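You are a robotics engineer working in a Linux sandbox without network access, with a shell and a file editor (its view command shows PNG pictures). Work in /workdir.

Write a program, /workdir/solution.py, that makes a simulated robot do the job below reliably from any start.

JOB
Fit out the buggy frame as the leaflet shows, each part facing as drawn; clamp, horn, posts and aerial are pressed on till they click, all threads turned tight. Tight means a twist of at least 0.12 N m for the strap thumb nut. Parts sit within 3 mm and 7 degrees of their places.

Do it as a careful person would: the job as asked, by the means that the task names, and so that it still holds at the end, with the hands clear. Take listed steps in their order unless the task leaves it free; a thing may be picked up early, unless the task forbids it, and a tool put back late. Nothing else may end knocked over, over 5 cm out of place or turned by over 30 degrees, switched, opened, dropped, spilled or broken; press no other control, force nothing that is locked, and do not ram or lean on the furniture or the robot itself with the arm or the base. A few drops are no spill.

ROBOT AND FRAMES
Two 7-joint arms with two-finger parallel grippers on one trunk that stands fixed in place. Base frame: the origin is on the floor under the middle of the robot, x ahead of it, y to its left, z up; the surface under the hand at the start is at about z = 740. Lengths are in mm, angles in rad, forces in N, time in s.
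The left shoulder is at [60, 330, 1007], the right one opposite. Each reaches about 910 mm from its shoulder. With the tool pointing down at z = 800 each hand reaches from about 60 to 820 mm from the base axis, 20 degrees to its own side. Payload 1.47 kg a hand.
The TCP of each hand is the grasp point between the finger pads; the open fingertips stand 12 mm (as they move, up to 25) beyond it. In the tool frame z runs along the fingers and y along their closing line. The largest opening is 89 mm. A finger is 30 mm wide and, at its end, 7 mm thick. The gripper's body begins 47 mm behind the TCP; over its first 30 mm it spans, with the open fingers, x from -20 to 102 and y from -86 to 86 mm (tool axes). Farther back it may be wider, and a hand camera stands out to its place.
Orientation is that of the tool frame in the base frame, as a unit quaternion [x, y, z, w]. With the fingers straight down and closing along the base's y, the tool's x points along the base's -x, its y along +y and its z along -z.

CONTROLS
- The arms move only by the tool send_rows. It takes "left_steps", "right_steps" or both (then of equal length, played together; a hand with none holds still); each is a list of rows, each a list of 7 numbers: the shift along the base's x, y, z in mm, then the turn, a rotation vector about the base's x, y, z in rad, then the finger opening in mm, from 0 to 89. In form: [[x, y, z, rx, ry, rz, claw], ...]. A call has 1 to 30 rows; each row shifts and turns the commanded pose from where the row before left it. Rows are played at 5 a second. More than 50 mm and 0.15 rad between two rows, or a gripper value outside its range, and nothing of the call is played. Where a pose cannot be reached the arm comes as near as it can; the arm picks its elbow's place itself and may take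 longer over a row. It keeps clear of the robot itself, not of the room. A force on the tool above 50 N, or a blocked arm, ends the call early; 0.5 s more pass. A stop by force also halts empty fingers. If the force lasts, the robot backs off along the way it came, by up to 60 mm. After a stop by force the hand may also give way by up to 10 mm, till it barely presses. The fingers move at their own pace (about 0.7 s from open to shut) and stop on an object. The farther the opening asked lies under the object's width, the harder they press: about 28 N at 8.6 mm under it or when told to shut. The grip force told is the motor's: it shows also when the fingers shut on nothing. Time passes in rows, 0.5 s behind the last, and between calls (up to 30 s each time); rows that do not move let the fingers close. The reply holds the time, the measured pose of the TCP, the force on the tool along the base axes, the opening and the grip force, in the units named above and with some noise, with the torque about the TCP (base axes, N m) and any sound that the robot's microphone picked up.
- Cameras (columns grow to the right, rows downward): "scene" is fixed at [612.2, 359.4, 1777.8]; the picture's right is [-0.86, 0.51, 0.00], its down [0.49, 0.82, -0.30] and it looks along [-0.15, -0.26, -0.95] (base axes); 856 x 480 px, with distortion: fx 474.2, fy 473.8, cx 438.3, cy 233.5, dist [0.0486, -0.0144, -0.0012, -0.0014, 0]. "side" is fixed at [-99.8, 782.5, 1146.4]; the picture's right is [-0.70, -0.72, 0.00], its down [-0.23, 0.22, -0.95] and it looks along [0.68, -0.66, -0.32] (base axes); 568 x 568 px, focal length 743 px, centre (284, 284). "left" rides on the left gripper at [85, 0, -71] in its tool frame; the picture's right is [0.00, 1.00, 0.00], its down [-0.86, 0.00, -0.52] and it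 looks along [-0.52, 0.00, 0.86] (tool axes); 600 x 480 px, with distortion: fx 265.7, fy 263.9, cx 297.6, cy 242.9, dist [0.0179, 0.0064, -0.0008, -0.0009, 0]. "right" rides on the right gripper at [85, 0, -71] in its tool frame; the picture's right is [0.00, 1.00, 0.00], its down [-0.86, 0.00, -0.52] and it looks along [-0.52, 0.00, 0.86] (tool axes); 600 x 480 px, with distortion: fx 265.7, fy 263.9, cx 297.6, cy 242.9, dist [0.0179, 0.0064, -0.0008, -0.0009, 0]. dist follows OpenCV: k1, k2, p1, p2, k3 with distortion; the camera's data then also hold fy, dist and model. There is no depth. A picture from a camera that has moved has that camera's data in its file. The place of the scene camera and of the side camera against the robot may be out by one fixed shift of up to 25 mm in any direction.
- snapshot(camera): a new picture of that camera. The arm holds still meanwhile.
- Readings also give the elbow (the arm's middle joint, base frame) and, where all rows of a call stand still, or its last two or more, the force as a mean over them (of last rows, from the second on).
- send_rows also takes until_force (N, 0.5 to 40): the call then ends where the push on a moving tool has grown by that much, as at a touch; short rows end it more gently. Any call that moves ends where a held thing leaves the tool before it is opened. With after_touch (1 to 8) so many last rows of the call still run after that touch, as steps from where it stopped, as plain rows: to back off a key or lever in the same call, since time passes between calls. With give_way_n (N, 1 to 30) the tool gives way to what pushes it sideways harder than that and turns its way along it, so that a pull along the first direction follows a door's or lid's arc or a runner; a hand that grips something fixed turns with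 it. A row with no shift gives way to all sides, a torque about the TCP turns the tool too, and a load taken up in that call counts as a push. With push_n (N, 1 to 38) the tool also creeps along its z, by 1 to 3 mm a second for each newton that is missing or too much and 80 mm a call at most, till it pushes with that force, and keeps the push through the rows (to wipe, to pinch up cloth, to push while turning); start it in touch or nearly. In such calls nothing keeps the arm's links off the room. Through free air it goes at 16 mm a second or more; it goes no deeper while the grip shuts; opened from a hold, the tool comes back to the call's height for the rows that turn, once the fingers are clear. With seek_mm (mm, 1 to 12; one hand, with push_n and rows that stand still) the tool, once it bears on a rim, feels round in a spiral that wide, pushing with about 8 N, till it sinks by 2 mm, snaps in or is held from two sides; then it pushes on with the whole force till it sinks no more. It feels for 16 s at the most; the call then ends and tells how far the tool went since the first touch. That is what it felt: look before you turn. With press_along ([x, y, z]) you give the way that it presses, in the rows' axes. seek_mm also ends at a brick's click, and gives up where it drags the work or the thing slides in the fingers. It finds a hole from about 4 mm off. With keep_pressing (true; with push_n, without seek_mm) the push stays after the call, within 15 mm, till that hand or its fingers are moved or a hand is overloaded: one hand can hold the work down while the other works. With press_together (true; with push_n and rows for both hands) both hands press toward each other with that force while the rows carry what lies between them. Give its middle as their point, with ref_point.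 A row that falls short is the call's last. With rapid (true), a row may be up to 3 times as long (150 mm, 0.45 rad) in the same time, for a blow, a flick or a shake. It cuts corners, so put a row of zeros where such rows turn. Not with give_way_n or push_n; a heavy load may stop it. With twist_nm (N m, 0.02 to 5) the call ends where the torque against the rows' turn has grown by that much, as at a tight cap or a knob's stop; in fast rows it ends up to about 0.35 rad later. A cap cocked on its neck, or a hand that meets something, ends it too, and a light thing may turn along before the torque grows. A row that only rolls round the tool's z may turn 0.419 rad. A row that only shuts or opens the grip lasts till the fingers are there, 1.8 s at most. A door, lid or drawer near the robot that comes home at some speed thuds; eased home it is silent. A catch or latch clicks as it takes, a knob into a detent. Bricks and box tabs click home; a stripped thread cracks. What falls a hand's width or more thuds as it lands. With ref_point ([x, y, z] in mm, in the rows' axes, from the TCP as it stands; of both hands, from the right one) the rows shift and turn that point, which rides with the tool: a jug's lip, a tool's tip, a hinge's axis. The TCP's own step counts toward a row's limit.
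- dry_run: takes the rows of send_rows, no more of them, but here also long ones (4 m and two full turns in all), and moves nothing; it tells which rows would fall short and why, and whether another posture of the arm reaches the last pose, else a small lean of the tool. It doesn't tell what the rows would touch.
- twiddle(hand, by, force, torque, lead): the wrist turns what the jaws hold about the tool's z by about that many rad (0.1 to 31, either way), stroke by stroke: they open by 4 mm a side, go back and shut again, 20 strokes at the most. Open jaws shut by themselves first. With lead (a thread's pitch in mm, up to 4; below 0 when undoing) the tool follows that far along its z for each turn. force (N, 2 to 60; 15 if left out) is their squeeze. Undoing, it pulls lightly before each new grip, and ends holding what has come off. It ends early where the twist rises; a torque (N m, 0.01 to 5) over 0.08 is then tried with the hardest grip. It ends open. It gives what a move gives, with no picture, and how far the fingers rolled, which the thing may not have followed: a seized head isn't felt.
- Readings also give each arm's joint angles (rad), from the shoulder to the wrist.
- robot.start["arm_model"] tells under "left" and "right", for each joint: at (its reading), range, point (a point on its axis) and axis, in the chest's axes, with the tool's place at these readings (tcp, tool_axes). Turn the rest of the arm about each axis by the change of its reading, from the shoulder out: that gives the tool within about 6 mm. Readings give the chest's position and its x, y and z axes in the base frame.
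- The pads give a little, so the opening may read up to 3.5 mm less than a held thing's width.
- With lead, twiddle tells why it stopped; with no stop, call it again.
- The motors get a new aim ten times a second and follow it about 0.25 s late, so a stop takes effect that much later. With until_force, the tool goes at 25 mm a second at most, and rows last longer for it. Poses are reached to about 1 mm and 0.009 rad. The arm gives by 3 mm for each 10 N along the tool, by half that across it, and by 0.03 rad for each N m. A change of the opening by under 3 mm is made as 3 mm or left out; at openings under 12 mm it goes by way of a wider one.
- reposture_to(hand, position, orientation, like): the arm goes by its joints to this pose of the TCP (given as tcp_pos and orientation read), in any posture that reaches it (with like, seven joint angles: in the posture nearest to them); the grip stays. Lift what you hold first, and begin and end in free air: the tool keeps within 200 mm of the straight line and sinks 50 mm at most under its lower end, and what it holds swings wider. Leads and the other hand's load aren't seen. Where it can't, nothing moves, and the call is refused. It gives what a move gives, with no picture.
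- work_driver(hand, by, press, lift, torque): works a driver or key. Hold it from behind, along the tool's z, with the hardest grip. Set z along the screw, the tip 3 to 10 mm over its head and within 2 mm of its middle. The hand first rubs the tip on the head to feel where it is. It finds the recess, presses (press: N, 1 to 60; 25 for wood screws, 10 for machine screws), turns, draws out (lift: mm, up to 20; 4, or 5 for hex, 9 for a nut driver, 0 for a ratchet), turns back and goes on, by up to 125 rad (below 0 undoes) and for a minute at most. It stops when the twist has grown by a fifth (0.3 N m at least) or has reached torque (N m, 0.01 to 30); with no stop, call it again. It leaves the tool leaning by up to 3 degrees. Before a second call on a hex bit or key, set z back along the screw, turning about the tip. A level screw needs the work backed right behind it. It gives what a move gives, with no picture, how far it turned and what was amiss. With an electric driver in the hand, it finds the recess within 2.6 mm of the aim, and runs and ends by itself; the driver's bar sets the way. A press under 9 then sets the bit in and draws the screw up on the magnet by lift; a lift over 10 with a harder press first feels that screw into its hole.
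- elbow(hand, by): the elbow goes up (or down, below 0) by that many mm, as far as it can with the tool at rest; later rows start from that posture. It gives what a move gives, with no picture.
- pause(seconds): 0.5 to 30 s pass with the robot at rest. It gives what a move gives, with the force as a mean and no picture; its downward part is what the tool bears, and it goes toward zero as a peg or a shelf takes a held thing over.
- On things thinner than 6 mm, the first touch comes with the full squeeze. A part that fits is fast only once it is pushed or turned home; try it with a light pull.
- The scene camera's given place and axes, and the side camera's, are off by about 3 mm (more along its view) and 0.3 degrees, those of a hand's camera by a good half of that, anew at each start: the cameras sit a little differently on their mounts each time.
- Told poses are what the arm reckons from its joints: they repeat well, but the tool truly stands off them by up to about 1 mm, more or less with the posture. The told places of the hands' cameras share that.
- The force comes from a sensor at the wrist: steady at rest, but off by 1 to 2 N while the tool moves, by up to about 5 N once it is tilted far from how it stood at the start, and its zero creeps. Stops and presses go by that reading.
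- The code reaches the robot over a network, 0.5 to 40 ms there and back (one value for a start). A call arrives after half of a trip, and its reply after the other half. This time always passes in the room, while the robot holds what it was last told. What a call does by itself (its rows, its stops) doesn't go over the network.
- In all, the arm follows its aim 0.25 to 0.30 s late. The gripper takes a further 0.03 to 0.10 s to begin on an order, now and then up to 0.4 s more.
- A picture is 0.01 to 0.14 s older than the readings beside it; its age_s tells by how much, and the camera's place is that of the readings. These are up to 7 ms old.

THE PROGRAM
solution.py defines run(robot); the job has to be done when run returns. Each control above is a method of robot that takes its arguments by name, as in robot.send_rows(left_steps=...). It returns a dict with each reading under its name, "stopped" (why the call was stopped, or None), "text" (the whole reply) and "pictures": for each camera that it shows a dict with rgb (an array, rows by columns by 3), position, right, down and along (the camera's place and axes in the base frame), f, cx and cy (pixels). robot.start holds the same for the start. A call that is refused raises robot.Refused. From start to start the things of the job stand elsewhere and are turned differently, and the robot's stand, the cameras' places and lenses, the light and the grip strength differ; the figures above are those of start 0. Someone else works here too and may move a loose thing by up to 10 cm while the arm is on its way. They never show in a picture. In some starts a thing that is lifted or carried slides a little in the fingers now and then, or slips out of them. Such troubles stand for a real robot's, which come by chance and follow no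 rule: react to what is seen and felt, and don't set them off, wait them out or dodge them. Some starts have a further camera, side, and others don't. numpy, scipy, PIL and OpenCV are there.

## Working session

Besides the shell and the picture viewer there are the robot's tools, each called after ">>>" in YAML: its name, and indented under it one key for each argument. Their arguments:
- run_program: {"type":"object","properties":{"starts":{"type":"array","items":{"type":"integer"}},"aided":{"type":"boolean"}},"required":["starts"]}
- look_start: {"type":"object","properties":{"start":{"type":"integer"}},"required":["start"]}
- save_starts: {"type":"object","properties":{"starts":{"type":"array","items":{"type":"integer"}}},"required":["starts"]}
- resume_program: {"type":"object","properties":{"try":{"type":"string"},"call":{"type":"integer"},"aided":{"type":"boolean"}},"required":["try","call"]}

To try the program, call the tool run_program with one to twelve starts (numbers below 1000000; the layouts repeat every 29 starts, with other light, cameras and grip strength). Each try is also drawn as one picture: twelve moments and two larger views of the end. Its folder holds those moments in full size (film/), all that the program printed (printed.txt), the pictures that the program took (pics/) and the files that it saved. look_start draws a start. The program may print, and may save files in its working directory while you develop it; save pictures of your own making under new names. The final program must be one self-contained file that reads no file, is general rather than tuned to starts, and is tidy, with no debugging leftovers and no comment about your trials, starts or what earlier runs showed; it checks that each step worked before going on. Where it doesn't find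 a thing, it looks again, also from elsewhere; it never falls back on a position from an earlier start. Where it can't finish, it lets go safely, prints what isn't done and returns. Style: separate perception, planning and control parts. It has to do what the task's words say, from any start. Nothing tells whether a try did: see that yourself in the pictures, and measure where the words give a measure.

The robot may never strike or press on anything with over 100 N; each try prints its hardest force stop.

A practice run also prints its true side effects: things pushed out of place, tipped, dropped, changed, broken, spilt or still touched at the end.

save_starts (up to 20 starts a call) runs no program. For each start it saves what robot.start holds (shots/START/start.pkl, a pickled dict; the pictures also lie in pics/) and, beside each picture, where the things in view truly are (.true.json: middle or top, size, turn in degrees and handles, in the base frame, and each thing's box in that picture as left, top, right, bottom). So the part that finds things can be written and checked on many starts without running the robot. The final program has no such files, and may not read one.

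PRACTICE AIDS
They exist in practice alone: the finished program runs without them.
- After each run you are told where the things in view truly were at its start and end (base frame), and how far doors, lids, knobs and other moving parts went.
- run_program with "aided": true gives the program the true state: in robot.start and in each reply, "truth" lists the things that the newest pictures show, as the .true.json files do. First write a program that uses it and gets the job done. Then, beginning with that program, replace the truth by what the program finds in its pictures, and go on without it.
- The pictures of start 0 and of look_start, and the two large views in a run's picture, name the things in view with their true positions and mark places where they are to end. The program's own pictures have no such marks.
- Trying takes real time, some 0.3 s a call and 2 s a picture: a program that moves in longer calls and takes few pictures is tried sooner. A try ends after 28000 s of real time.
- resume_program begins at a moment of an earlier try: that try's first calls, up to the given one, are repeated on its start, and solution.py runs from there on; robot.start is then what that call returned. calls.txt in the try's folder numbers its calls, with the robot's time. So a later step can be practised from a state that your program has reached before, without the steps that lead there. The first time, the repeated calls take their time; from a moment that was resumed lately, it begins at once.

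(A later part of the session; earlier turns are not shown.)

```bash
cd /workdir; cat dev/src/f_control.py
```

```text
# ======================================================================================
# Control
# ======================================================================================

TABLE = 740.0
TIGHT = 0.18  # N m, the twist that the thumb nuts are turned to
PITCH = 1.0   # mm, of their thread
PRESS = 40    # N, the most that a clicking part is pushed with
# Where a part is tried round its seat if it does not go in at once.
SPOTS = [1.1 * np.array([i + j / 2, 0.9 * j, 0]) for i in range(-3, 4) for j in range(-3, 4)]


class Mishap(Exception):
    """A move or a check went wrong; the step can be tried anew."""


class Hand:
    """One arm with its gripper and camera."""

    def __init__(self, robot, side):
        self.robot, self.side = robot, side
        self.out = 1 if side == "left" else -1
        self.arm, self.camera = Arm(robot.start, side), Camera()
        self.thing = self.hold = self.width = None  # what it holds, its pose in the tool's axes, its width
        self.square = False                         # whether that grip is good for seating the thing
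        self.parked = self.clicked = False
        self.claw = 89.0
        self.read(robot.start)

    def read(self, reply):
        self.reply = reply
        orientation = Rotation.from_quat(reply[self.side + "_orientation"])
        self.tool = pose(reply[self.side + "_tcp_pos"], orientation.as_matrix())
        self.angles = np.array(reply[self.side + "_joint angles"])
        self.opening = reply[self.side + "_opening"]
        self.load = reply[self.side + "_contact_force"][2]
        self.clicked |= any(sound in str(reply.get("heard")) for sound in ("snap", "click"))
        if self.thing:
            self.thing.place = self.tool @ self.hold

    def order(self, control, **arguments):
        """Uses one of the robot's controls; tells why it stopped early, if it did."""
        try:
            self.read(getattr(self.robot, control)(**arguments))
        except self.robot.Refused as refusal:
            raise Mishap(f"the robot refused: {refusal}") from refusal
        return self.reply["stopped"]

    @property
    def bereft(self):
        """Whether the thing that it should hold has left the fingers."""
        return self.thing is not None and self.opening < self.width - min(6, self.width / 2)

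    def play(self, tools, claw=None, **options):
        """Goes through poses of the tool, one for each row; tells why it stopped early, if it did."""
        self.claw = self.claw if claw is None else float(np.clip(claw, 0, 89))
        self.parked = False
        rows = [[*(b[:3, 3] - a[:3, 3]), *rotvec_of(b[:3, :3] @ a[:3, :3].T), self.claw]
                for a, b in zip([self.tool] + tools, tools)]
        for first in range(0, len(rows), 30):
            stopped = self.order("send_rows", **{self.side + "_steps": rows[first:first + 30]}, **options)
            if self.bereft:
                raise Mishap(f"the {self.thing.name} slipped out of the fingers")
            if stopped:
                return stopped
        return None

    def follow(self, tools, claw=None):
        """Goes through poses in free air and comes to rest at the last one."""
        stopped = self.play(tools + tools[-1:], claw)
        if stopped:
            raise Mishap(f"the {self.side} hand was {stopped}")
        if np.linalg.norm(self.tool[:3, 3] - tools[-1][:3, 3]) > 6 or angle_between(self.tool, tools[-1]) > 0.06:
            raise Mishap(f"the {self.side} hand fell short")

    def go(self, goal, claw=None, step=30):
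        self.follow(between(self.tool, goal, step=step) or [goal], claw)

    def feel(self, goal, force, step):
        """Goes to a pose till it touches; tells whether it did."""
        return bool(self.play(between(self.tool, goal, step=step) or [goal], until_force=force))

    def hover(self, goal):
        """Goes to a pose close by, and corrects what the joints' friction leaves."""
        for _ in range(3):
            self.go(goal)
            if np.linalg.norm(self.tool[:2, 3] - goal[:2, 3]) < 0.35:
                break

    def press(self, depth):
        """Presses down from a touch till just after a click, with full force at most and no deeper than depth.

        The arm gives outward under such a load, so the aim leans inward, and any drift is steered out.
        """
        start = aim = self.tool[:3, 3]
        unloaded, down = self.load, 0.17 * unit((self.arm.shoulder - start) * (1, 1, 0)) - Z
        for _ in range(16):
            last = self.clicked
            step = (3 if self.load < unloaded + 30 else 1.5) * down + (start - self.tool[:3, 3]) * (0.7, 0.7, 0)
            aim = aim + step
            if self.play([shifted(self.tool, step)] * 2):
                return
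            note(f"({self.load:.0f}N {self.tool[2, 3] - start[2]:.1f}{' click' * self.clicked})", end=" ")  # DEV
            if last or self.load > unloaded + PRESS or self.tool[2, 3] < start[2] - depth:
                break
        note("press", (self.tool[:3, 3] - start).round(1), self.reply[self.side + "_contact_force"], self.clicked)  # DEV
        self.play([shifted(self.tool, share * (self.tool[:3, 3] - aim)) for share in (0.4, 0.8, 1, 1)])

    def start_thread(self):
        """Gives the held nut its first turn under a light push; tells by a light pull whether it has taken."""
        pushing, axis = shifted(self.tool, -2.5 * Z), self.thing.middle
        turns = [turned(pushing, -angle * Z, axis) for angle in np.linspace(0, 2.5, 20)]
        self.play(turns + [shifted(turns[-1], 2.1 * Z)] * 2)
        resting, unloaded = self.tool, self.load
        self.play([shifted(resting, 3 * Z)] * 3)
        taken = self.load < unloaded - 2
        note("pull", taken, round(self.load - unloaded, 1), (self.tool[:3, 3] - resting[:3, 3]).round(1), (resting[:3, 3] - pushing[:3, 3] - 2.5 * Z).round(1))  # DEV
        if taken:
            self.play([shifted(self.tool, -3 * Z)] * 2)
        return taken

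    def grip(self, claw):
        self.play([self.tool] * 2, claw)

    def look(self):
        picture = self.robot.snapshot(camera=self.side)["pictures"][self.side]
        return View(picture, self.camera, self.tool, self.opening)

    def mend_posture(self):
        """Keeps the elbow up, and rolls an empty arm back if its upper arm has rolled over."""
        if abs(self.angles[2]) > 1.4 and not self.thing:
            place = self.tool[:3, 3]
            self.play(between(self.tool, shifted(self.tool, max(900 - place[2], 0) * Z)))
            high = tool_pose((np.clip(place[0], 380, 500), self.out * max(self.out * place[1], 80), 1020),
                             lean_and_yaw(self.tool)[1])
            self.play(between(self.tool, high))
            with contextlib.suppress(Mishap):
                self.order("reposture_to", hand=self.side, position=list(high[:3, 3]),
                           orientation=list(Rotation.from_matrix(high[:3, :3]).as_quat()),
                           like=list(self.arm.solve(high[None])[0][0]))
            note("repostured", self.angles.round(2), brief(self.reply))  # DEV
        if 0.5 < abs(self.angles[2]) < np.pi - 0.5:
            self.order("elbow", hand=self.side, by=150)


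class Lookout:
    """Takes the hands about, and keeps the scene up to date with their cameras."""

    # Where the left hand looks from at first: place, yaw and lean. The right one mirrors it.
    SURVEY = [((340, 130, 980), 0, 0), ((340, 390, 980), 0.6, 0), ((540, 300, 1000), 1.57, 0),
              ((540, 50, 1000), 1.57, 0), ((590, 130, 1040), 3.14, 0.42), ((590, 400, 1040), 3.14, 0.42)]

    def __init__(self, robot):
        self.robot = robot
        self.hands = {side: Hand(robot, side) for side in ("left", "right")}
        self.scene = None

    @property
    def holder(self):
        return next((hand for hand in self.hands.values() if hand.thing), None)

    def travel(self, hand, goal, claw=None):
        for other in self.hands.values():
            if other is not hand:
                self.park(other)
        self.move(hand, goal, claw)

    def move(self, hand, goal, claw=None):
        hand.mend_posture()
        if self.scene is None:
            winding = hand.arm.winding(hand.tool, hand.angles, goal, hand.arm.solve(goal[None])[0][0])
            tools = between(hand.tool, goal, winding)
        else:
            load = few_points(hand.thing.kind.shape, hand.hold, 150) if hand.thing else None
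            opening = hand.opening if claw is None else max(claw, hand.opening)
            tools = way(hand.arm, hand.tool, hand.angles, goal, opening, load, Terrain(self.scene, hand.thing))
        hand.follow(tools or [goal], claw)

    def park(self, hand):
        if not hand.parked:
            yaw = hand.out * np.clip(hand.out * lean_and_yaw(hand.tool)[1], 0.5, 3.0)
            self.move(hand, tool_pose((330, 490 * hand.out, 1000), yaw))
            hand.parked = True

    def survey(self):
        """Looks the table over with both hands, and finds the things on it."""
        views = []
        for hand in self.hands.values():
            own = []
            for (x, y, z), yaw, lean in self.SURVEY:
                self.travel(hand, tool_pose((x, y * hand.out, z), yaw * hand.out, -lean * Y), 89)
                own.append(hand.look())
            hand.camera.calibrate(own)
            views += own
        self.scene = Scene(views, TABLE)
        self.scene.take_stock(views)
        if not self.scene.named("frame"):
            raise Mishap("the frame is not found")

    def look_at(self, point, distance, earlier=()):
        """A view of a point, if a hand can get one; a hand that holds something keeps the turn."""
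        hands = [self.holder] if self.holder else self.hands.values()
        for farther in (0, 60):
            hand, tool = vantage(hands, Terrain(self.scene, hands[0].thing if self.holder else None), point,
                                 distance + farther, [view.eye for view in earlier])
            if hand:
                self.travel(hand, tool, None if hand.thing else 89)
                return [hand.look()]
        return []

    def hunt(self, name):
        """Looks for a thing round where it went missing, and then all over the table."""
        scene = self.scene
        lost = [np.r_[place[:2], scene.level] for place in scene.lost.get(name, [])]
        false_leads = [a for a in lost if sum(np.linalg.norm(a - b) < 15 for b in lost) > 2]
        middle = np.r_[scene.named("frame")[0].middle[:2], scene.level]
        points = [middle + (x, y, 0) for x in (-220, -30, 160) for y in (-350, -120, 110, 340)]
        points.sort(key=lambda point: np.linalg.norm(point - (lost or [middle])[-1]))
        views = []
        for point in 2 * lost[-1:] + points:
            views = views[-1:] + self.look_at(point, 250, views[-1:])
            if views:
                scene.review(views[-1], point)
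                region = ROUGH.around(point, 220) * ROUGH.grown(scene.top, 24) * (scene.unknown < scene.level + 60)
                for place in false_leads:
                    region *= 1 - ROUGH.around(place, 25)
                if found := scene.find([name], views[-1:], region, 0.5, usual=False):
                    note("hunted", name, found[0].middle.round(), round(found[0].score, 2))  # DEV
                    return self.study(found[0])
        raise Mishap(f"the {name} is not found")

    def study(self, thing):
        """Fits a thing that may lean to two close views."""
        views = self.look_at(thing.middle, 170)
        views += self.look_at(thing.middle, 170, views)
        before = thing.place  # DEV
        if views and not self.scene.refit(thing, views):
            self.lose(thing, views)
        note_fit("studied", Fit(thing.place, thing.score), before, thing.middle); note(true_places(self, thing))  # DEV

    def lose(self, thing, views):
        """Gives up a thing's place, and looks for it in the views round there."""
        self.scene.forget(thing)
        self.scene.find([thing.name], views, ROUGH.around(thing.middle, 130), 0.6)
        raise Mishap(f"the {thing.name} is not where it was")

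    def check_frame(self, view, near, play):
        """Brings the frame's pose up to date from a close view; tells whether that shows it."""
        frame = self.scene.named("frame")[0]
        fit = fit_pose(frame.kind.shape, frame.place, [view], play * np.array([1, 1, 0.2, 0.001, 0.001, 0.006]),
                       [view.gripper + self.scene.bodies(frame)], pivot=carry(inverse(frame.place), near),
                       reach=int(3 + 4 * play))
        note_fit("frame", fit, frame.place, near)  # DEV
        if fit.share > 0.3:
            self.scene.move_frame(fit.place)
        return fit.share > 0.3

    def find_frame(self):
        """Looks for the frame from high above."""
        frame = self.scene.named("frame")[0]
        found = search("frame", frame.kind.rests, self.look_at(frame.middle, 300), ROUGH.around(frame.middle, 170),
                       np.full(ROUGH.size, self.scene.level), [], 4)
        if found and found[0].score > 0.3:
            note_fit("found frame", Fit(found[0].place, found[0].score), frame.place, frame.middle)  # DEV
            self.scene.move_frame(found[0].place)

    def check_hold(self, hand, view):
        """Measures how the held thing lies in the fingers, in which it may have slid down or tipped."""
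        thing, pads = hand.thing, (fingertip(hand.opening) - 6) * Z
        fit, slide = fit_held(thing, view, carry(hand.tool, pads), self.scene.bodies(thing))
        note_fit(f"held{slide or ''}", Fit(inverse(hand.tool) @ fit.place, fit.share, fit.count), hand.hold, pads)  # DEV
        tipped = angle_between(fit.place, thing.place) > 0.2
        if fit.share > 0.3:
            hand.hold, thing.place = inverse(hand.tool) @ fit.place, fit.place
        note(true_places(self, thing))  # DEV
        if tipped or fit.share < 0.2:
            hand.square = False
        if tipped or slide:
            raise Mishap(f"the {thing.name} moved in the fingers")


class Handler(Lookout):
    """Picks things up and puts them down."""

    def __init__(self, robot):
        super().__init__(robot)
        self.shunned = []  # poses of the tool that went wrong with the present part

    def plan(self, thing, step):
        """The next leg for a thing, lying or held."""
        for square in (True, False)[bool(self.holder and not self.holder.square):]:
            if leg := Planner(self.hands, self.scene, thing, step, self.shunned, square).plan():
                return leg
        if not self.holder:
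            self.scene.forget(thing)
        raise Mishap(f"there is no way to take the {thing.name} to its seat")

    def approach(self, thing, step):
        """Brings a hand over the thing and measures where that lies; gives the leg to go with it."""
        if self.scene.unsettled(thing):
            self.study(thing)
        leg = self.plan(thing, step)
        for _ in range(4):
            hand, before = self.hands[leg.side], thing.place
            over, terrain = leg.source @ leg.grip @ pose(-60 * Z), Terrain(self.scene, thing)
            claws = np.minimum(leg.width + np.array([34, 24, PLAY, 6]), 89)
            self.travel(hand, over, next((c for c in claws if terrain.gaps(over[None], c) > 4), claws[-1]))
            view = hand.look()
            self.scene.review(view, thing.middle, thing)
            if not self.scene.refit(thing, [view]):
                self.lose(thing, [view])
            note_fit("lying", Fit(thing.place, thing.score), before, thing.middle); note(true_places(self, thing))  # DEV
            leg.source = thing.place @ inverse(before) @ leg.source
            if (np.linalg.norm(thing.place[:3, 3] - before[:3, 3]) < 12 and angle_between(thing.place, before) < 0.2
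                    and Terrain(self.scene, thing).room(leg.source @ leg.grip, leg.width)):
                return leg
            leg = self.plan(thing, step)
        raise Mishap(f"no grip on the {thing.name} holds good")

    def pick(self, thing, leg):
        """Grips a thing, lifts it and measures how it is held."""
        hand, goal = self.hands[leg.side], leg.source @ leg.grip
        note(f"== {thing.name}: {leg.side} w{leg.width:.1f} last {leg.last} square {leg.square} cost {leg.cost:.1f} t={hand.reply['clock']}", [round(np.degrees(np.arccos(np.clip(-(p @ leg.grip)[2, 2], -1, 1)))) for p in (leg.source, leg.target)], end=" ")  # DEV
        wide = leg.width + Terrain(self.scene, thing).room(goal, leg.width)
        hand.go(goal @ pose(-45 * Z), wide)
        touched = hand.feel(goal, 4, 4)
        if np.linalg.norm(hand.tool[:3, 3] - goal[:3, 3]) < 3:
            if touched:
                hand.go(shifted(hand.tool, 0.8 * Z))
            hand.grip(0)
            note("grip", hand.opening, touched)  # DEV
            least = leg.width - min(4, leg.width / 2) if leg.square else 2
            if least < hand.opening < leg.width + 2.5:
                off = carry(inverse(hand.tool), goal[:3, 3]) * (1, 0, 1)
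                hand.thing, hand.hold = thing, pose(off) @ inverse(leg.grip)
                hand.width, hand.square = leg.width if leg.square else hand.opening + 1, leg.square
                hand.follow(between(hand.tool, shifted(hand.tool, 16 * Z), step=6) + [shifted(hand.tool, 45 * Z)])
                return self.check_hold(hand, hand.look())
            hand.grip(wide)
        note("missed by", (hand.tool[:3, 3] - goal[:3, 3]).round(1))  # DEV
        self.shunned.append(goal)
        self.scene.forget(thing)
        hand.go(hand.tool @ pose(-60 * Z))
        raise Mishap(f"the fingers missed the {thing.name}")

    def let_go(self, hand):
        """Opens a little till the thing is at rest, then as far as there is room, and backs off."""
        room = Terrain(self.scene, hand.thing).room(hand.tool, hand.width)
        hand.thing = None
        hand.play([hand.tool] * 6, hand.width + 3)
        if room > RELEASE:
            hand.grip(hand.width + room)
        hand.play([hand.tool @ pose(-back * Z) for back in (5, 15, 35, 60, 60)])

    def put(self, hand, target):
        """Sets the held thing down on the table."""
        self.travel(hand, shifted(target, 30 * Z) @ inverse(hand.hold))
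        view = hand.look()
        self.scene.review(view, hand.thing.middle, hand.thing)
        self.check_hold(hand, view)
        goal = target @ inverse(hand.hold)
        hand.go(shifted(goal, 8 * Z))
        touched = hand.feel(shifted(goal, -2 * Z), 3, 1)
        note("put", touched, (hand.tool[:3, 3] - goal[:3, 3]).round(1))  # DEV
        self.let_go(hand)

    def put_aside(self, hand, target):
        """Sets the held thing down on the table, and looks how it came to rest."""
        thing = hand.thing
        self.put(hand, target)
        self.scene.forget(thing)
        views = self.look_at(thing.middle, 170)
        views += self.look_at(thing.middle, 170, views)
        for found in self.scene.find([thing.name], views, ROUGH.around(thing.middle, 50), 0.55, usual=False):
            self.scene.refit(found, views)
            self.scene.lost[thing.name].pop()
            note("rests", round(found.score, 2), found.place[2, :3].round(2), true_places(self, found))  # DEV


class Job(Handler):
    """Fits the parts one after the other."""

    def aim(self, hand, step, variant, play):
        """Measures the frame and the held thing in one view; gives the tool's pose that seats the thing."""
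        view = hand.look()
        if not self.check_frame(view, self.scene.seat(step)[:3, 3], play) and play > 1:
            self.find_frame()
            raise Mishap("the frame is not where it was")
        self.check_hold(hand, view)
        return self.scene.seat(step) @ variant @ inverse(hand.hold)

    def align(self, hand, step, variant):
        """Brings the held thing right over its seat; gives the tool's pose that seats it."""
        self.travel(hand, shifted(self.scene.seat(step) @ variant, (step.entry + 25) * Z) @ inverse(hand.hold))
        goal = self.aim(hand, step, variant, 3)
        for _ in range(3):
            hand.go(shifted(goal, (step.entry + 4) * Z))
            goal = self.aim(hand, step, variant, 0.5)
            if np.linalg.norm(hand.tool[:2, 3] - goal[:2, 3]) < 0.8 and angle_between(hand.tool, goal) < 0.02:
                break
        return goal

    @staticmethod
    def probe(hand, step, goal):
        """Lowers the held thing at its seat, and then round it, till it sinks in; tells whether it did."""
        sunk = {None: 3, "click": 0.65 * step.entry, "thread": step.entry - 0.7}[step.fastening]
        spots = np.array(SPOTS) @ turn(Z * lean_and_yaw(goal)[1]).T
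        least, best = np.inf, np.zeros(3)
        for _ in range(13):
            number = np.argmin(np.linalg.norm(spots - best, axis=1) + 0.5 * np.linalg.norm(spots, axis=1))
            spot, spots = spots[number], np.delete(spots, number, 0)
            hand.hover(shifted(goal, spot + (step.entry + 3) * Z))
            note("over", (hand.tool[:2, 3] - goal[:2, 3]).round(1), end=" ")  # DEV
            hand.feel(shifted(goal, spot - 8 * Z), 3.5, 1.5)
            height = hand.tool[2, 3] - goal[2, 3]
            note("down", (hand.tool[:3, 3] - goal[:3, 3]).round(1))  # DEV
            if height < sunk or hand.clicked:
                return True
            if height < least - 0.6:
                least, best = height, spot
            hand.go(shifted(hand.tool, (step.entry + 3 - height) * Z), step=6)
        return False

    def lower(self, hand, step, variant):
        """Lowers the held thing into its seat; gives the height that it then still has to go down."""
        for _ in range(2):
            if step.fastening == "thread":  # the wrist needs room for the nut's first turn
                wrist = hand.arm.solve((self.scene.seat(step) @ variant @ inverse(hand.hold))[None])[0][0, 6]
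                variant = variant @ flat_pose(0, 0, 0, max(wrist - 0.2, 0))
            goal = self.align(hand, step, variant)
            if self.probe(hand, step, goal) and (step.fastening != "thread" or hand.start_thread()):
                return hand.tool[2, 3] - goal[2, 3]
            hand.go(shifted(hand.tool, 15 * Z), step=6)
        hand.square = False
        self.shunned.append(goal)
        raise Mishap(f"the {step.name} does not go into its seat")

    def tighten(self, hand, step):
        """Turns the nut in the fingers down its stud till it is tight."""
        nut, rolled = hand.thing, 0.0
        hand.thing = None
        for _ in range(4):
            stopped = hand.order("twiddle", hand=hand.side, by=31, force=15, torque=TIGHT, lead=PITCH)
            note("twiddled", (hand.tool[:3, 3] - self.scene.seat(step)[:3, 3]).round(1), brief(hand.reply))  # DEV
            rolled += hand.reply["fingers rolled"]
            hand.claw = hand.width + 8
            if stopped:
                break
            self.check_frame(hand.look(), nut.middle, 2)
            nut.place = self.scene.seat(step)
            hand.feel(tool_pose(nut.place[:3, 3] + (fingertip(hand.width) + 2.2) * Z,
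                                lean_and_yaw(hand.tool)[1]), 4, 1.5)
        hand.thing = nut
        self.let_go(hand)
        return bool(stopped) and "torque" in stopped

    def press_crown(self, hand, step):
        """Presses a part home with the tips of the shut fingers."""
        tool = over_crown(hand.arm, carry(self.scene.seat(step), step.crown))
        self.travel(hand, shifted(tool, 35 * Z), 0)
        hand.hover(shifted(tool, (step.entry + 3) * Z))
        hand.feel(shifted(tool, -3 * Z), 3, 1.5)
        note("on crown", (hand.tool[:3, 3] - tool[:3, 3]).round(1))  # DEV
        hand.press(6)
        hand.play([shifted(hand.tool, rise * Z) for rise in (10, 25, 40)])
        hand.grip(60)

    def confirm(self, hand, thing, step, height=0.0):
        """Measures a thing that was let go on its seat, so high over it; tells whether it sits right."""
        views = [hand.look()]
        self.check_frame(views[0], thing.middle, 3)
        seat = shifted(self.scene.seat(step), height * Z)
        for least in (0.5, 0.0):
            thing.place = seat
            seen = self.scene.refit(thing, views)
            off, angle = thing.misfit(seat)
            note_fit("seated", Fit(thing.place, thing.score * seen), seat, thing.middle); note(true_places(self, thing))  # DEV
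            if seen and thing.score > least and off < 2.2 and angle < 0.09:
                return True
            if least:
                views += self.look_at(thing.middle, 170, views)
        if not seen:
            self.lose(thing, views)
        return False

    def seat(self, hand, target, step):
        """Sets the held thing into its seat and makes it fast."""
        thing, hand.clicked = hand.thing, False
        height = self.lower(hand, step, inverse(self.scene.seat(step)) @ target)
        if step.fastening == "thread":
            done = self.tighten(hand, step)
        elif step.fastening == "click":
            hand.press(2.5 if step.crown else 9)
            self.let_go(hand)
            if step.crown and not hand.clicked and self.confirm(hand, thing, step, height):
                self.press_crown(hand, step)
            done = hand.clicked
        else:
            self.let_go(hand)
            done = self.confirm(hand, thing, step)
        thing.seated = done
        if step.fastening:
            if done:
                thing.place = self.scene.seat(step)
            self.check_frame(hand.look(), thing.middle, 3)
            note(true_places(self, thing))  # DEV
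        if not done:
            raise Mishap(f"the {thing.name} is not home")

    def advance(self, step):
        """Takes a step's part one leg on its way."""
        if self.holder:
            leg = self.plan(self.holder.thing, step)
        else:
            if all(thing.seated for thing in self.scene.named(step.name)):
                self.hunt(step.name)
            thing = min((thing for thing in self.scene.named(step.name) if not thing.seated),
                        key=lambda thing: np.linalg.norm(thing.middle - self.scene.seat(step)[:3, 3]))
            leg = self.approach(thing, step)
            self.pick(thing, leg)
        if leg.last:
            self.seat(self.holder, leg.target, step)
        else:
            self.put_aside(self.holder, leg.target)

    def is_done(self, step):
        return any(thing.seated and thing.misfit(self.scene.seat(step))[0] < 10
                   for thing in self.scene.named(step.name))

    def fit(self, step):
        """Takes a step's part to its seat, anew after each mishap."""
        self.shunned = []
        for _ in range(12):
            try:
                self.advance(step)
            except Mishap as mishap:
                print(f"{step.name}: {mishap}")
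                if hand := self.holder:
                    hand.order("pause", seconds=0.5)
                    if hand.bereft:
                        self.scene.forget(hand.thing)
                        hand.thing = None
            if self.is_done(step):
                return
        raise Mishap(f"the {step.name} could not be fitted")

    def withdraw(self, step):
        """Puts down what is still held, and takes both hands clear."""
        for _ in range(3):
            try:
                if hand := self.holder:
                    leg = Planner(self.hands, self.scene, hand.thing, step, square=False).plan()
                    if leg and not hand.bereft:
                        self.put(hand, leg.target)
                    hand.thing = None
                for hand in self.hands.values():
                    self.park(hand)
                return
            except Mishap as mishap:
                print(f"withdrawing: {mishap}")


def run(robot):
    job, left = Job(robot), list(STEPS)
    try:
        job.survey()
        while left:
            job.fit(left[0])
            left.pop(0)
    except Mishap as mishap:
        print(f"Giving up: {mishap}.")
    job.withdraw(left[0] if left else None)
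    print(f"Not done: {', '.join(step.name for step in left)}." if left else "All parts are fitted.")
```

```bash
cd /workdir; cat dev/src/a_geometry.py dev/src/b_models.py
```

```text
"""Fits out the buggy frame as its leaflet shows.

The file has five parts: geometry, the models of the things, perception (finding things in
the hand cameras' pictures), planning (grips, postures and ways) and control (the job itself).
Lengths are in mm, angles in rad; a pose is a 4 x 4 matrix.
"""
import contextlib
import copy
import functools
import itertools
from dataclasses import dataclass, field

import cv2
import numpy as np
from scipy.spatial.transform import Rotation

# ======================================================================================
# Geometry
# ======================================================================================

X, Y, Z = np.eye(3)


def unit(v):
    v = np.asarray(v, float)
    return v / np.maximum(np.linalg.norm(v, axis=-1, keepdims=True), 1e-12)


def turn(rotvec):
    return Rotation.from_rotvec(rotvec).as_matrix()


def rotvec_of(matrix):
    return Rotation.from_matrix(matrix).as_rotvec()


def pose(position=(0, 0, 0), axes=None):
    result = np.eye(4)
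    result[:3, 3] = position
    if axes is not None:
        result[:3, :3] = axes
    return result


def flat_pose(x, y, z, yaw=0.0):
    return pose((x, y, z), turn(Z * yaw))


def inverse(p):
    return np.linalg.inv(p)


def carry(p, points):
    """The points, given in the axes of pose p, in the axes that p is given in."""
    return np.asarray(points, float) @ p[:3, :3].T + p[:3, 3]


def shifted(p, by):
    return pose(p[:3, 3] + by, p[:3, :3])


def turned(p, rotvec, about):
    rotation = turn(rotvec)
    return pose(about + rotation @ (p[:3, 3] - about), rotation @ p[:3, :3])


def yaw_of(p):
    return np.arctan2(p[1, 0] - p[0, 1], p[0, 0] + p[1, 1])


def angle_between(a, b):
    """The angle of the turn that takes pose a to pose b."""
    return np.arccos(np.clip((np.trace(a[:3, :3].T @ b[:3, :3]) - 1) / 2, -1, 1))


def wrapped(angle, period=2 * np.pi):
    return (angle + period / 2) % period - period / 2


@dataclass
class Solid:
    """A convex solid between two like outlines; its edges are looked for if it is sharp."""
    colour: str
    bottom: np.ndarray
    top: np.ndarray
    sharp: bool = True


def slab(colour, outline, low, high, axis=2, sharp=True):
    rings = [np.insert(np.array(outline, float), axis, level, axis=1) for level in (low, high)]
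    return Solid(colour, *rings, sharp=sharp)


def box(colour, x0, x1, y0, y1, z0, z1, sharp=True):
    return slab(colour, [(x0, y0), (x1, y0), (x1, y1), (x0, y1)], z0, z1, sharp=sharp)


def rod(colour, start, end, radius, end_radius=None, sides=20, sharp=True):
    along = unit(np.subtract(end, start))
    first = unit(np.cross(Y if abs(along[1]) < 0.9 else X, along))
    angles = np.arange(sides) * 2 * np.pi / sides
    ring = np.outer(np.cos(angles), first) + np.outer(np.sin(angles), np.cross(along, first))
    ring *= 2 / (1 + np.cos(np.pi / sides))
    return Solid(colour, start + ring * radius, end + ring * (end_radius or radius), sharp)


def peg(colour, x, y, low, high, radius, end_radius=None, sides=20, sharp=True):
    return rod(colour, (x, y, low), (x, y, high), radius, end_radius, sides, sharp)


def mirrored(half):
    """An outline from its half on one side of the first axis."""
    return list(half) + [(a, -b) for a, b in reversed(half) if b]


class Shape:
    """A rigid set of convex solids, with points spread along its edges and over its faces."""

    def __init__(self, solids, spacing=2.0, rounding=0.0):
        self.solids, self.rounding = solids, rounding  # the radius that the edges of its thicker solids have
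        self.corners = np.vstack([np.vstack([s.bottom, s.top]) for s in solids])
        self.middle = (self.corners.min(0) + self.corners.max(0)) / 2
        self.radius = np.linalg.norm(self.corners - self.middle, axis=1).max()
        self.planes = [self._planes(s) for s in solids]
        rings = [np.vstack([s.bottom, s.top]) for s in solids]
        self.lows = np.array([r.min(0) for r in rings])
        self.highs = np.array([r.max(0) for r in rings])
        self.colours = np.array([COLOUR_NAMES.index(s.colour) for s in solids])
        self._spread_edges(spacing)
        self._spread_skin(1.5 * spacing)
        self.grain = np.clip(np.sqrt(len(self.skin)) * spacing / 35, 0.7, 6)

    @staticmethod
    def _planes(solid):
        """Outward normals and offsets: the sides first, then the bottom and the top."""
        bottom, top = solid.bottom, solid.top
        sides = np.cross(np.roll(bottom, -1, 0) - bottom, top - bottom)
        cap = np.cross(bottom - bottom[0], np.roll(bottom, -1, 0) - bottom[0]).sum(0)
        normals = unit(np.vstack([sides, cap, cap]))
        anchors = np.vstack([bottom, bottom[0], top[0]])
        inside = (bottom.mean(0) + top.mean(0)) / 2
        normals *= np.sign(((anchors - inside) * normals).sum(1))[:, None]
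        return normals, (anchors * normals).sum(1)

    def _spread_edges(self, spacing):
        rows = [np.zeros((0, 13))]
        for index, (solid, (normals, _)) in enumerate(zip(self.solids, self.planes)):
            count = len(solid.bottom) if solid.sharp else 0
            for i in range(count):
                j = (i + 1) % count
                for a, b, other in ((solid.bottom[i], solid.bottom[j], count),
                                    (solid.top[i], solid.top[j], count + 1),
                                    (solid.bottom[i], solid.top[i], (i - 1) % count)):
                    length = np.linalg.norm(b - a)
                    if length > 0.5:
                        n = max(1, int(length / spacing))
                        points = a + np.outer((np.arange(n) + 0.5) / n, b - a)
                        rest = np.r_[(b - a) / length, normals[i], normals[other], index]
                        rows.append(np.hstack([points, np.tile(rest, (n, 1))]))
        rows = np.vstack(rows)
        self.edge_points, self.edge_runs = rows[:, 0:3], rows[:, 3:6]
        self.edge_faces = rows[:, 6:9], rows[:, 9:12]
        self.edge_solids = rows[:, 12].astype(int)

    def _spread_skin(self, spacing):
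        points, normals, colours = [], [], []
        for solid, (faces, _), colour in zip(self.solids, self.planes, self.colours):
            count = len(solid.bottom)
            patches = [(solid.bottom[i - 1], solid.bottom[i], solid.top[i - 1], solid.top[i],
                        faces[(i - 1) % count]) for i in range(count)]
            for ring, face in ((solid.bottom, faces[-2]), (solid.top, faces[-1])):
                patches += [(ring[i], ring[i + 1], ring[-i - 1], ring[-i - 2], face)
                            for i in range((count - 1) // 2)]
            for a, b, c, d, face in patches:
                n = int(max(np.linalg.norm(b - a), np.linalg.norm(d - c)) / spacing) + 1
                m = int(max(np.linalg.norm(c - a), np.linalg.norm(d - b)) / spacing) + 1
                u, v = [g.reshape(-1, 1) for g in np.meshgrid((np.arange(n) + 0.5) / n,
                                                              (np.arange(m) + 0.5) / m)]
                points.append((a + u * (b - a)) * (1 - v) + (c + u * (d - c)) * v)
                normals.append(np.tile(face, (n * m, 1)))
                colours.append(np.full(n * m, colour))
        points, normals, colours = np.vstack(points), np.vstack(normals), np.hstack(colours)
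        cells = np.hstack([np.floor(points / spacing), np.round(normals), colours[:, None]])
        keep = np.unique(cells, axis=0, return_index=True)[1]
        keep = keep[self.distance(points[keep] + 0.03 * normals[keep], 0.1) > 0]
        self.skin, self.skin_normals, self.skin_colours = points[keep], normals[keep], colours[keep]

    def distance(self, points, within):
        """How far each point lies outside the shape (a little less at corners), up to within."""
        result = np.full(len(points), float(within))
        if len(points):
            near = np.all((self.lows - within < points.max(0)) & (self.highs + within > points.min(0)), 1)
            for index in np.flatnonzero(near):
                normals, offsets = self.planes[index]
                result = np.minimum(result, (points @ normals.T - offsets).max(1))
        return result

    def cast(self, origin, rays):
        """For each ray from origin the distance to the first solid met, and that solid."""
        depth, which = np.full(len(rays), np.inf), np.full(len(rays), -1)
        to = (self.lows + self.highs) / 2 - origin
        reach = ((self.highs - self.lows) ** 2).sum(1) / 4
        near = (to ** 2).sum(1) - np.maximum(rays @ to.T, 0) ** 2 < reach
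        for index in np.flatnonzero(near.any(0)):
            some = np.flatnonzero(near[:, index])
            normals, offsets = self.planes[index]
            slope = rays[some] @ normals.T
            at = (offsets - normals @ origin) / np.where(np.abs(slope) < 1e-9, 1e-9, slope)
            enter = np.where(slope <= -1e-9, at, -np.inf).max(1)
            leave = np.where(slope > -1e-9, at, np.inf).min(1)
            first = (enter < leave) & (enter > 0) & (enter < depth[some])
            depth[some[first]], which[some[first]] = enter[first], index
        return depth, which


# ======================================================================================
# Models of the things
# ======================================================================================

# Each colour as it looks in even light, and how much darker and brighter it may be lit.
PALETTE = {
    "table": ((170, 150, 115), 0.5, 1.4), "black": ((58, 57, 55), 0.3, 1.7),
    "plate": ((130, 135, 137), 0.55, 1.2), "steel": ((175, 175, 172), 0.4, 1.5),
    "white": ((185, 182, 173), 0.6, 1.4), "red": ((175, 45, 42), 0.4, 1.5),
    "green": ((52, 112, 58), 0.45, 1.6), "orange": ((190, 102, 42), 0.5, 1.4),
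    "purple": ((105, 68, 145), 0.35, 1.5), "yellow": ((185, 150, 42), 0.45, 1.4),
    "blue": ((42, 92, 160), 0.4, 1.5), "lime": ((160, 170, 45), 0.5, 1.4),
    "brass": ((165, 120, 50), 0.5, 1.4), "board": ((140, 105, 70), 0.55, 1.2),
    "hole": ((20, 20, 20), 0.0, 3.0), "finger": ((35, 34, 32), 0.3, 1.7),
}
GREYS = ("black", "plate", "steel", "white")
VIVID = ("red", "green", "orange", "purple", "blue")
COLOUR_NAMES = list(PALETTE)
COLOURS = np.array([colour for colour, _, _ in PALETTE.values()], float)
# Colour steps are weighed so that a change of hue counts for more than a shadow.
_SHADE = unit(COLOURS[0])
CONTRAST = 2.0 * np.eye(3) - 1.3 * np.outer(_SHADE, _SHADE)


def block(colour, x, y, length, width, low, high, sharp=True):
    return box(colour, x - length / 2, x + length / 2, y - width / 2, y + width / 2, low, high, sharp)


def walls(colour, x, y, length, width, low, high, thick=2.5):
    """Four walls round a pocket of the given inner size."""
    return [wall for side in (0.5, -0.5) for wall in (
        block(colour, x, y + side * (width + thick), length + 2 * thick, thick, low, high),
        block(colour, x + side * (length + thick), y, thick, width, low, high))]


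def chamfered(a, b, cut):
    return mirrored([(a, b - cut), (a - cut, b), (cut - a, b), (-a, b - cut)])


def hole(x, y, level, radius):
    return peg("hole", x, y, level - 0.1, level + 0.1, radius, sides=12)


def frame_solids():
    """The buggy frame: x points to its front, z is the height over the table."""
    solids = [slab("plate", mirrored([(106.6, 18), (95.6, 56), (71.6, 73), (-91, 73), (-111, 58)]), 0, 3.3),
              box("plate", -150, 165, -20, 20, 0, 3.3, sharp=False),
              slab("black", mirrored([(200, 40), (176, 44), (160, 20.3)]), 0, 3.3),
              rod("blue", (-107, 0, 8.8), (107, 0, 8.8), 2.2),
              block("blue", -107.8, 37.6, 3.6, 36.8, 3.3, 40.2),
              block("green", -12, 36, 29.6, 27.6, 3.3, 3.6),
              block("orange", 30, 36, 21.8, 25.6, 3.3, 3.6),
              block("purple", 73, 36, 35.8, 15.4, 3.3, 3.6),
              peg("black", 58, 63, 3.3, 11.6, 6.4), peg("black", 58, 63, 11.6, 18.2, 2.1)]
    for x, y, length, width, top in ((-66, 38, 51.5, 37.5, 11.6), (-12, 36, 35.5, 33.5, 9.8),
                                     (30, 36, 27.5, 31.5, 9.8), (73, 36, 41.5, 21.5, 9.8),
                                     (0, -38, 133.5, 47.5, 10.9), (-66, 12, 17.3, 9, 10.3),
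                                     (-66, 64, 17.3, 9, 10.3)):
        solids += walls("black", x, y, length, width, 3.3, top)
    for end in (1, -1):
        axle = 128.5 * end
        solids += [peg("black", 78 * end, -38, 3.3, 27.2, 4.35), peg("steel", 78 * end, -38, 27.2, 39.2, 2.5),
                   peg("steel", 186, 28 * end, 3.3, 35, 2.5), block("black", axle, 0, 44, 38.2, 3.3, 29.1)]
        solids += walls("black", axle, 0, 6.5, 31.5, 29.1, 37.9)
        for side in (1, -1):
            solids += [peg("steel", axle + k * 15.1, side * 12.1, 29.1, 31.3, 2.3, sides=12) for k in (1, -1)]
            solids += [slab("black", [(axle + dx, side * y) for dx, y in ((-23, 20), (23, 20), (9, 82), (-9, 82))],
                            4, 28, sharp=False),
                       rod("blue", (axle, side * 82, 16), (axle, side * 97, 16), 6, sharp=False)]
    return solids


def stay_solids(colour, height):
    wing = [(16, 11.5), (42, height - 11.4), (42, height - 2.6), (39.4, height)]
    return [block(colour, 0, 0, 5, 30, 0, 11.5),
            slab(colour, wing + [(-y, z) for y, z in reversed(wing)], -2.5, 2.5, axis=0)]


LEAFLET_HEIGHT, LEAFLET_SLOPE = 300, 1.9


def leaflet_shape(right, left):
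    """A leaflet on its stand: it leans back along x from its lower edge."""
    top = LEAFLET_HEIGHT / LEAFLET_SLOPE
    return Shape([slab("white", [(0, 0), (top, 0), (top, LEAFLET_HEIGHT)], right, left, axis=1, sharp=False)], 40)


@dataclass
class Kind:
    """A sort of thing: how it looks, how it may lie, and where it can be pinched.

    rests are the directions that may point down, the usual one first. It looks the same in so
    many turns about its z (ROUND for any). A pinch is a point, a closing line and a width.
    """
    solids: list
    key: str
    rests: list
    turns: int = 1
    pinches: list = ()
    spacing: float = 1.5
    usual: int = 1
    stands: list = ()
    rounding: float = 0.0

    def shape(self):
        return Shape(self.solids, self.spacing, self.rounding)

    def variants(self, place):
        return [place @ flat_pose(0, 0, 0, 2 * np.pi * k / self.turns) for k in range(self.turns)]

    def resting(self, down, x, y, level, yaw):
        """Its pose with that direction down and its middle over x, y."""
        axes = turn(Z * yaw) @ Rotation.align_vectors([-Z], [down])[0].as_matrix()
        middle = axes @ self.shape.middle
        return pose((x - middle[0], y - middle[1], level - (self.shape.corners @ axes[2]).min()), axes)


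ROUND = 24
KINDS = {
    "frame": Kind(frame_solids(), "plate", [-Z], spacing=2.0),
    "rack": Kind([block("board", 0, 0, 108, 220, 0, 8)], "board", [-Z], 2, spacing=2.0),
    "cradle": Kind([block("board", 0, 0, 82, 62, 0, 8)], "board", [-Z], 2, spacing=2.0),
    "servo": Kind([block("purple", 0, 0, 40, 20, 0, 25.6), block("black", 0, 0, 40, 20, 25.6, 35),
                   peg("black", 10, 0, 35, 37.7, 6.4), peg("brass", 10, 0, 37.7, 40.7, 2.5, sides=12),
                   peg("brass", 10, 0, 40.7, 43.3, 2.5, 1, sides=12)],
                  "purple", [-Z, Y, -Y, X, -X], 1, [((0, 0, 22), Y, 20), ((0, 0, 22), X, 40)]),
    "receiver": Kind([block("orange", 0, 0, 26, 30, 0, 18)]
                     + [block("black", x, y, 2.9, 6.9, 18, 18.1)
                        for x in (-7.5, -2.5, 2.5, 7.5) for y in (9.5, -9.5)],
                     "orange", [-Z, Y, X, Z], 2, [((0, 0, 15.5), Y, 30), ((0, 0, 15.5), X, 26)], rounding=1.3),
    "controller": Kind([block("green", 0, 0, 34, 32, 0, 16.5)]
                       + [block("steel", 0, 4.06 * k, 28, 1.5, 16.5, 23) for k in range(-3, 4)],
                       "green", [-Z, Y, X, Z], 2, [((0, 0, 15.5), Y, 32), ((0, 0, 15.5), X, 34)], rounding=0.4),
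    "motor": Kind([peg("steel", 0, 0, -24.5, 16, 18, sides=32), peg("red", 0, 0, 16, 24.5, 18, sides=32),
                   peg("brass", 0, 0, -37.5, -30.5, 5.5, sides=12)],
                  "steel", [-X, Z], ROUND, [((0, 0, 0), Y, 36)], rounding=0.9),
    "pack": Kind([block("yellow", 0, 0, 119.4, 46, 0, 23), block("black", 0, 0, 99.6, 29.8, 23, 23.1)]
                 + [block("black", x, 0, 6.3, 46, 0, 23) for x in (62.85, -62.85)],
                 "yellow", [-Z, Y, Z], 2, [((0, 0, 17), Y, 46), ((0, 0, 11.5), Z, 23)], rounding=0.8),
    "horn": Kind([peg("red", 0, 0, 0, 12.3, 6.9, sides=24), box("red", -3, 3, -24.6, -5, 7.7, 11.9),
                  peg("steel", 0, 0, 12.3, 13.8, 2.2, sides=10, sharp=False),
                  peg("steel", 0, -20.8, 11.9, 16.5, 1.9, sides=8, sharp=False), hole(0, 0, 0, 3.3)],
                 "red", [(1, -0.156, 0), (-1, -0.156, 0), -Z, (0, -0.4, -0.917), (0, -0.16, 1)], 1,
                 [((0, 0, 10), X, 13.9), ((-1.3, -8.8, 9.8), (0.154, 0.988, 0), 31.8),
                  ((1.3, -8.8, 9.8), (-0.154, 0.988, 0), 31.8), ((0, 0, 6.9), Z, 13.8)],
                 spacing=1.0, usual=3, rounding=0.5,
                 stands=[(-Z, 0, 0), (-Z, 7, 9), ((0.4, 0, -0.92), 0, 2), ((-0.4, 0, -0.92), 0, 2)]),
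    "clamp": Kind([block("yellow", 0, 0, 15.6, 59.6, 37.6, 45.7)]
                  + [block("yellow", 0, y, 15.6, 7.6, 0.3, 37.6) for y in (26, -26)],
                  "yellow", [X, -Z, Z, Y], 2, [((0, 0, 34), Y, 59.6), ((0, 0, 41), X, 15.6), ((0, 0, 41.6), Z, 8.1)]),
    "buffer": Kind([slab("black", mirrored([(22.8, 8), (19, 25.6), (8.9, 44.9), (-7.1, 61.8), (-18, 61.8)]), 0, 17.8),
                    hole(0, 28, 17.8, 3.5), hole(0, -28, 17.8, 3.5)],
                   "black", [-Z, -X], 1, [((2.4, 0, 10), X, 40.8), ((2.4, 0, 8.9), Z, 17.8)]),
    "strap": Kind([slab("white", chamfered(88, 9, 4), 0, 5.2), block("white", 0, 0, 51, 7.2, 5.2, 17.5),
                   hole(78, 0, 5.2, 3), hole(-78, 0, 5.2, 3)],
                  "white", [-Z, (0, 1, 0.44), Z], 2, [((0, 0, 14.5), Y, 7.2), ((0, 0, 14.5), X, 51)]),
    "brace": Kind([slab("white", chamfered(12, 45, 5), 0, 4.2), block("white", 0, 0, 7, 26.8, 4.2, 15.5),
                   hole(0, 28, 4.2, 3.5), hole(0, -28, 4.2, 3.5)],
                  "white", [-Z, (1, 0, 0.75), Z], 2, [((0, 0, 13.4), X, 7), ((0, 0, 13.4), Y, 26.8)]),
    "nut": Kind([peg("red", 0, 0, 3, 11.5, 10.9, sides=28), peg("red", 0, 0, 0, 3, 7), hole(0, 0, 11.5, 2.8),
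                 hole(0, 0, 0, 2.8)], "red", [-Z, Z, X], ROUND, [((0, 0, 7.5), Y, 21.8)], spacing=1.0),
    "tall stay": Kind(stay_solids("blue", 52), "blue", [-Z, X], 2, [((0, 0, 40), X, 5)]),
    "short stay": Kind(stay_solids("red", 38), "red", [-Z, X], 2, [((0, 0, 27), X, 5)]),
    "post": Kind([peg("black", 0, 0, 0, 16.6, 6.9), peg("black", 0, 0, 16.6, 20, 6.9, 3.45),
                  peg("black", 0, 0, 20, 55.3, 3.45, sides=16), peg("black", 0, 0, 55.3, 59.5, 3.45, 2, sides=16)],
                 "black", [-Z, (1, 0, 0.09)], ROUND, [((0, 0, 32), Y, 6.9)], spacing=1.0),
    "aerial": Kind([peg("lime", 0, 0, 0, 17, 6.2), peg("lime", 0, 0, 17, 21, 6.2, 1.5),
                    peg("lime", 0, 0, 21, 89.6, 1.5, sides=12), peg("black", 0, 0, 89.6, 96.7, 2.4, sides=12)],
                   "lime", [-Z, (1, 0, 0.048)], ROUND, [((0, 0, 33), Y, 3)], spacing=1.0),
}


SPLINE = (10, 0, 37.7)
RACKED = ("tall stay", "short stay", "post", "aerial")


@dataclass
class Step:
    """A part's seat in the frame's axes, how far it slides in, and how it is made fast.

    A part with a crown is pressed on that point by the shut fingers, any other one on its shoulder.
    """
    name: str
    seat: np.ndarray
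    entry: float
    fastening: str = None
    crown: tuple = None


STEPS = [
    Step("servo", pose((73, 36, 3.9)), 6.2),
    Step("receiver", pose((30, 36, 3.9)), 6.2),
    Step("controller", pose((-12, 36, 3.9)), 6.2),
    Step("motor", pose((-66, 38, 21.7), np.array([Z, -Y, X]).T), 8.0),
    Step("pack", pose((0, -38, 3.9)), 7.3),
    Step("horn", pose((83, 36, 41.6)), 5.6, "click", (0, 0, 13)),
    Step("clamp", pose((-66, 38, 3.9)), 6.5, "click", (0, 0, 45.7)),
    Step("buffer", pose((186, 0, 3.9)), 31.2),
    Step("strap", pose((0, -38, 27.3)), 12.0),
    Step("brace", pose((186, 0, 21.8)), 13.3),
    Step("nut", pose((78, -38, 32.7)), 7.0, "thread"),
    Step("nut", pose((-78, -38, 32.7)), 7.0, "thread"),
    Step("tall stay", pose((-128.5, 0, 29.9)), 8.2),
    Step("short stay", pose((128.5, 0, 29.9)), 8.2),
    Step("post", pose((186, 28, 26.7)), 8.4, "click"),
    Step("post", pose((186, -28, 26.7)), 8.4, "click"),
    Step("aerial", pose((58, 63, 11.6)), 6.6, "click"),
]


def finger_outline(half_width, tip, cut):
    return [(-half_width, -38), (half_width, -38), (half_width, tip - cut), (half_width - cut, tip),
            (cut - half_width, tip), (-half_width, tip - cut)]


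# A finger has its origin at the tip of its pad's face; a knuckle swings about the x axis.
FINGER = Shape([slab("finger", finger_outline(14.4, -1.8, 1.7), -0.1, 1.9, axis=1),
                slab("finger", finger_outline(15.9, -0.7, 2.4), 1.9, 6.7, axis=1),
                box("finger", -7.9, 7.9, 6.7, 13.6, -45, -9.1)], 1.5)
LINK = Shape([slab("finger", [(4, -39), (15, -39), (44, -70), (40, -80), (20, -66), (4, -50)], -8, 8, axis=0,
                   sharp=False)], 4.0)
KNUCKLE = Shape([box("finger", -15, 15, 0, 62, -7, 7, sharp=False)], 4.0)
PALM = Shape([Solid("white", *[np.array([(x, 50, z), (x, -50, z), (-x, -50, z), (-x, 50, z)], float)
                               for x, z in ((24, -48), (38, -100))], sharp=False)], 4.0)
CASING = Shape([box("white", -40, 40, -48, 48, -185, -100, sharp=False),
                box("black", -56, -30, -17, 17, -121, -83, sharp=False),
                slab("black", [(102, -61), (70, -78), (30, -130), (36, -150), (118, -88)], -19, 19, axis=1,
                     sharp=False)], 5.0)


def fingertip(opening):
    """How far the fingertips stand beyond the TCP."""
    return np.sqrt(55 ** 2 - (opening / 2 - 8.95) ** 2) - 29.6


def gripper_bodies(tool, opening):
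    """The two fingers, then the rest of the gripper that its own camera sees."""
    sides = [tool, tool @ flat_pose(0, 0, 0, np.pi)]
    tips = [side @ pose((0, opening / 2, fingertip(opening))) for side in sides]
    swing = pose((0, 20, -74.5), turn(X * np.arccos((opening / 2 - 8.95) / 55)))
    return ([(FINGER, tip) for tip in tips] + [(LINK, tip) for tip in tips]
            + [(KNUCKLE, side @ swing) for side in sides] + [(PALM, tool)])


def merged(bodies):
    """One shape from several bodies (shape, pose)."""
    return Shape([Solid(s.colour, carry(place, s.bottom), carry(place, s.top), s.sharp)
                  for shape, place in bodies for s in shape.solids], 1.5)
```

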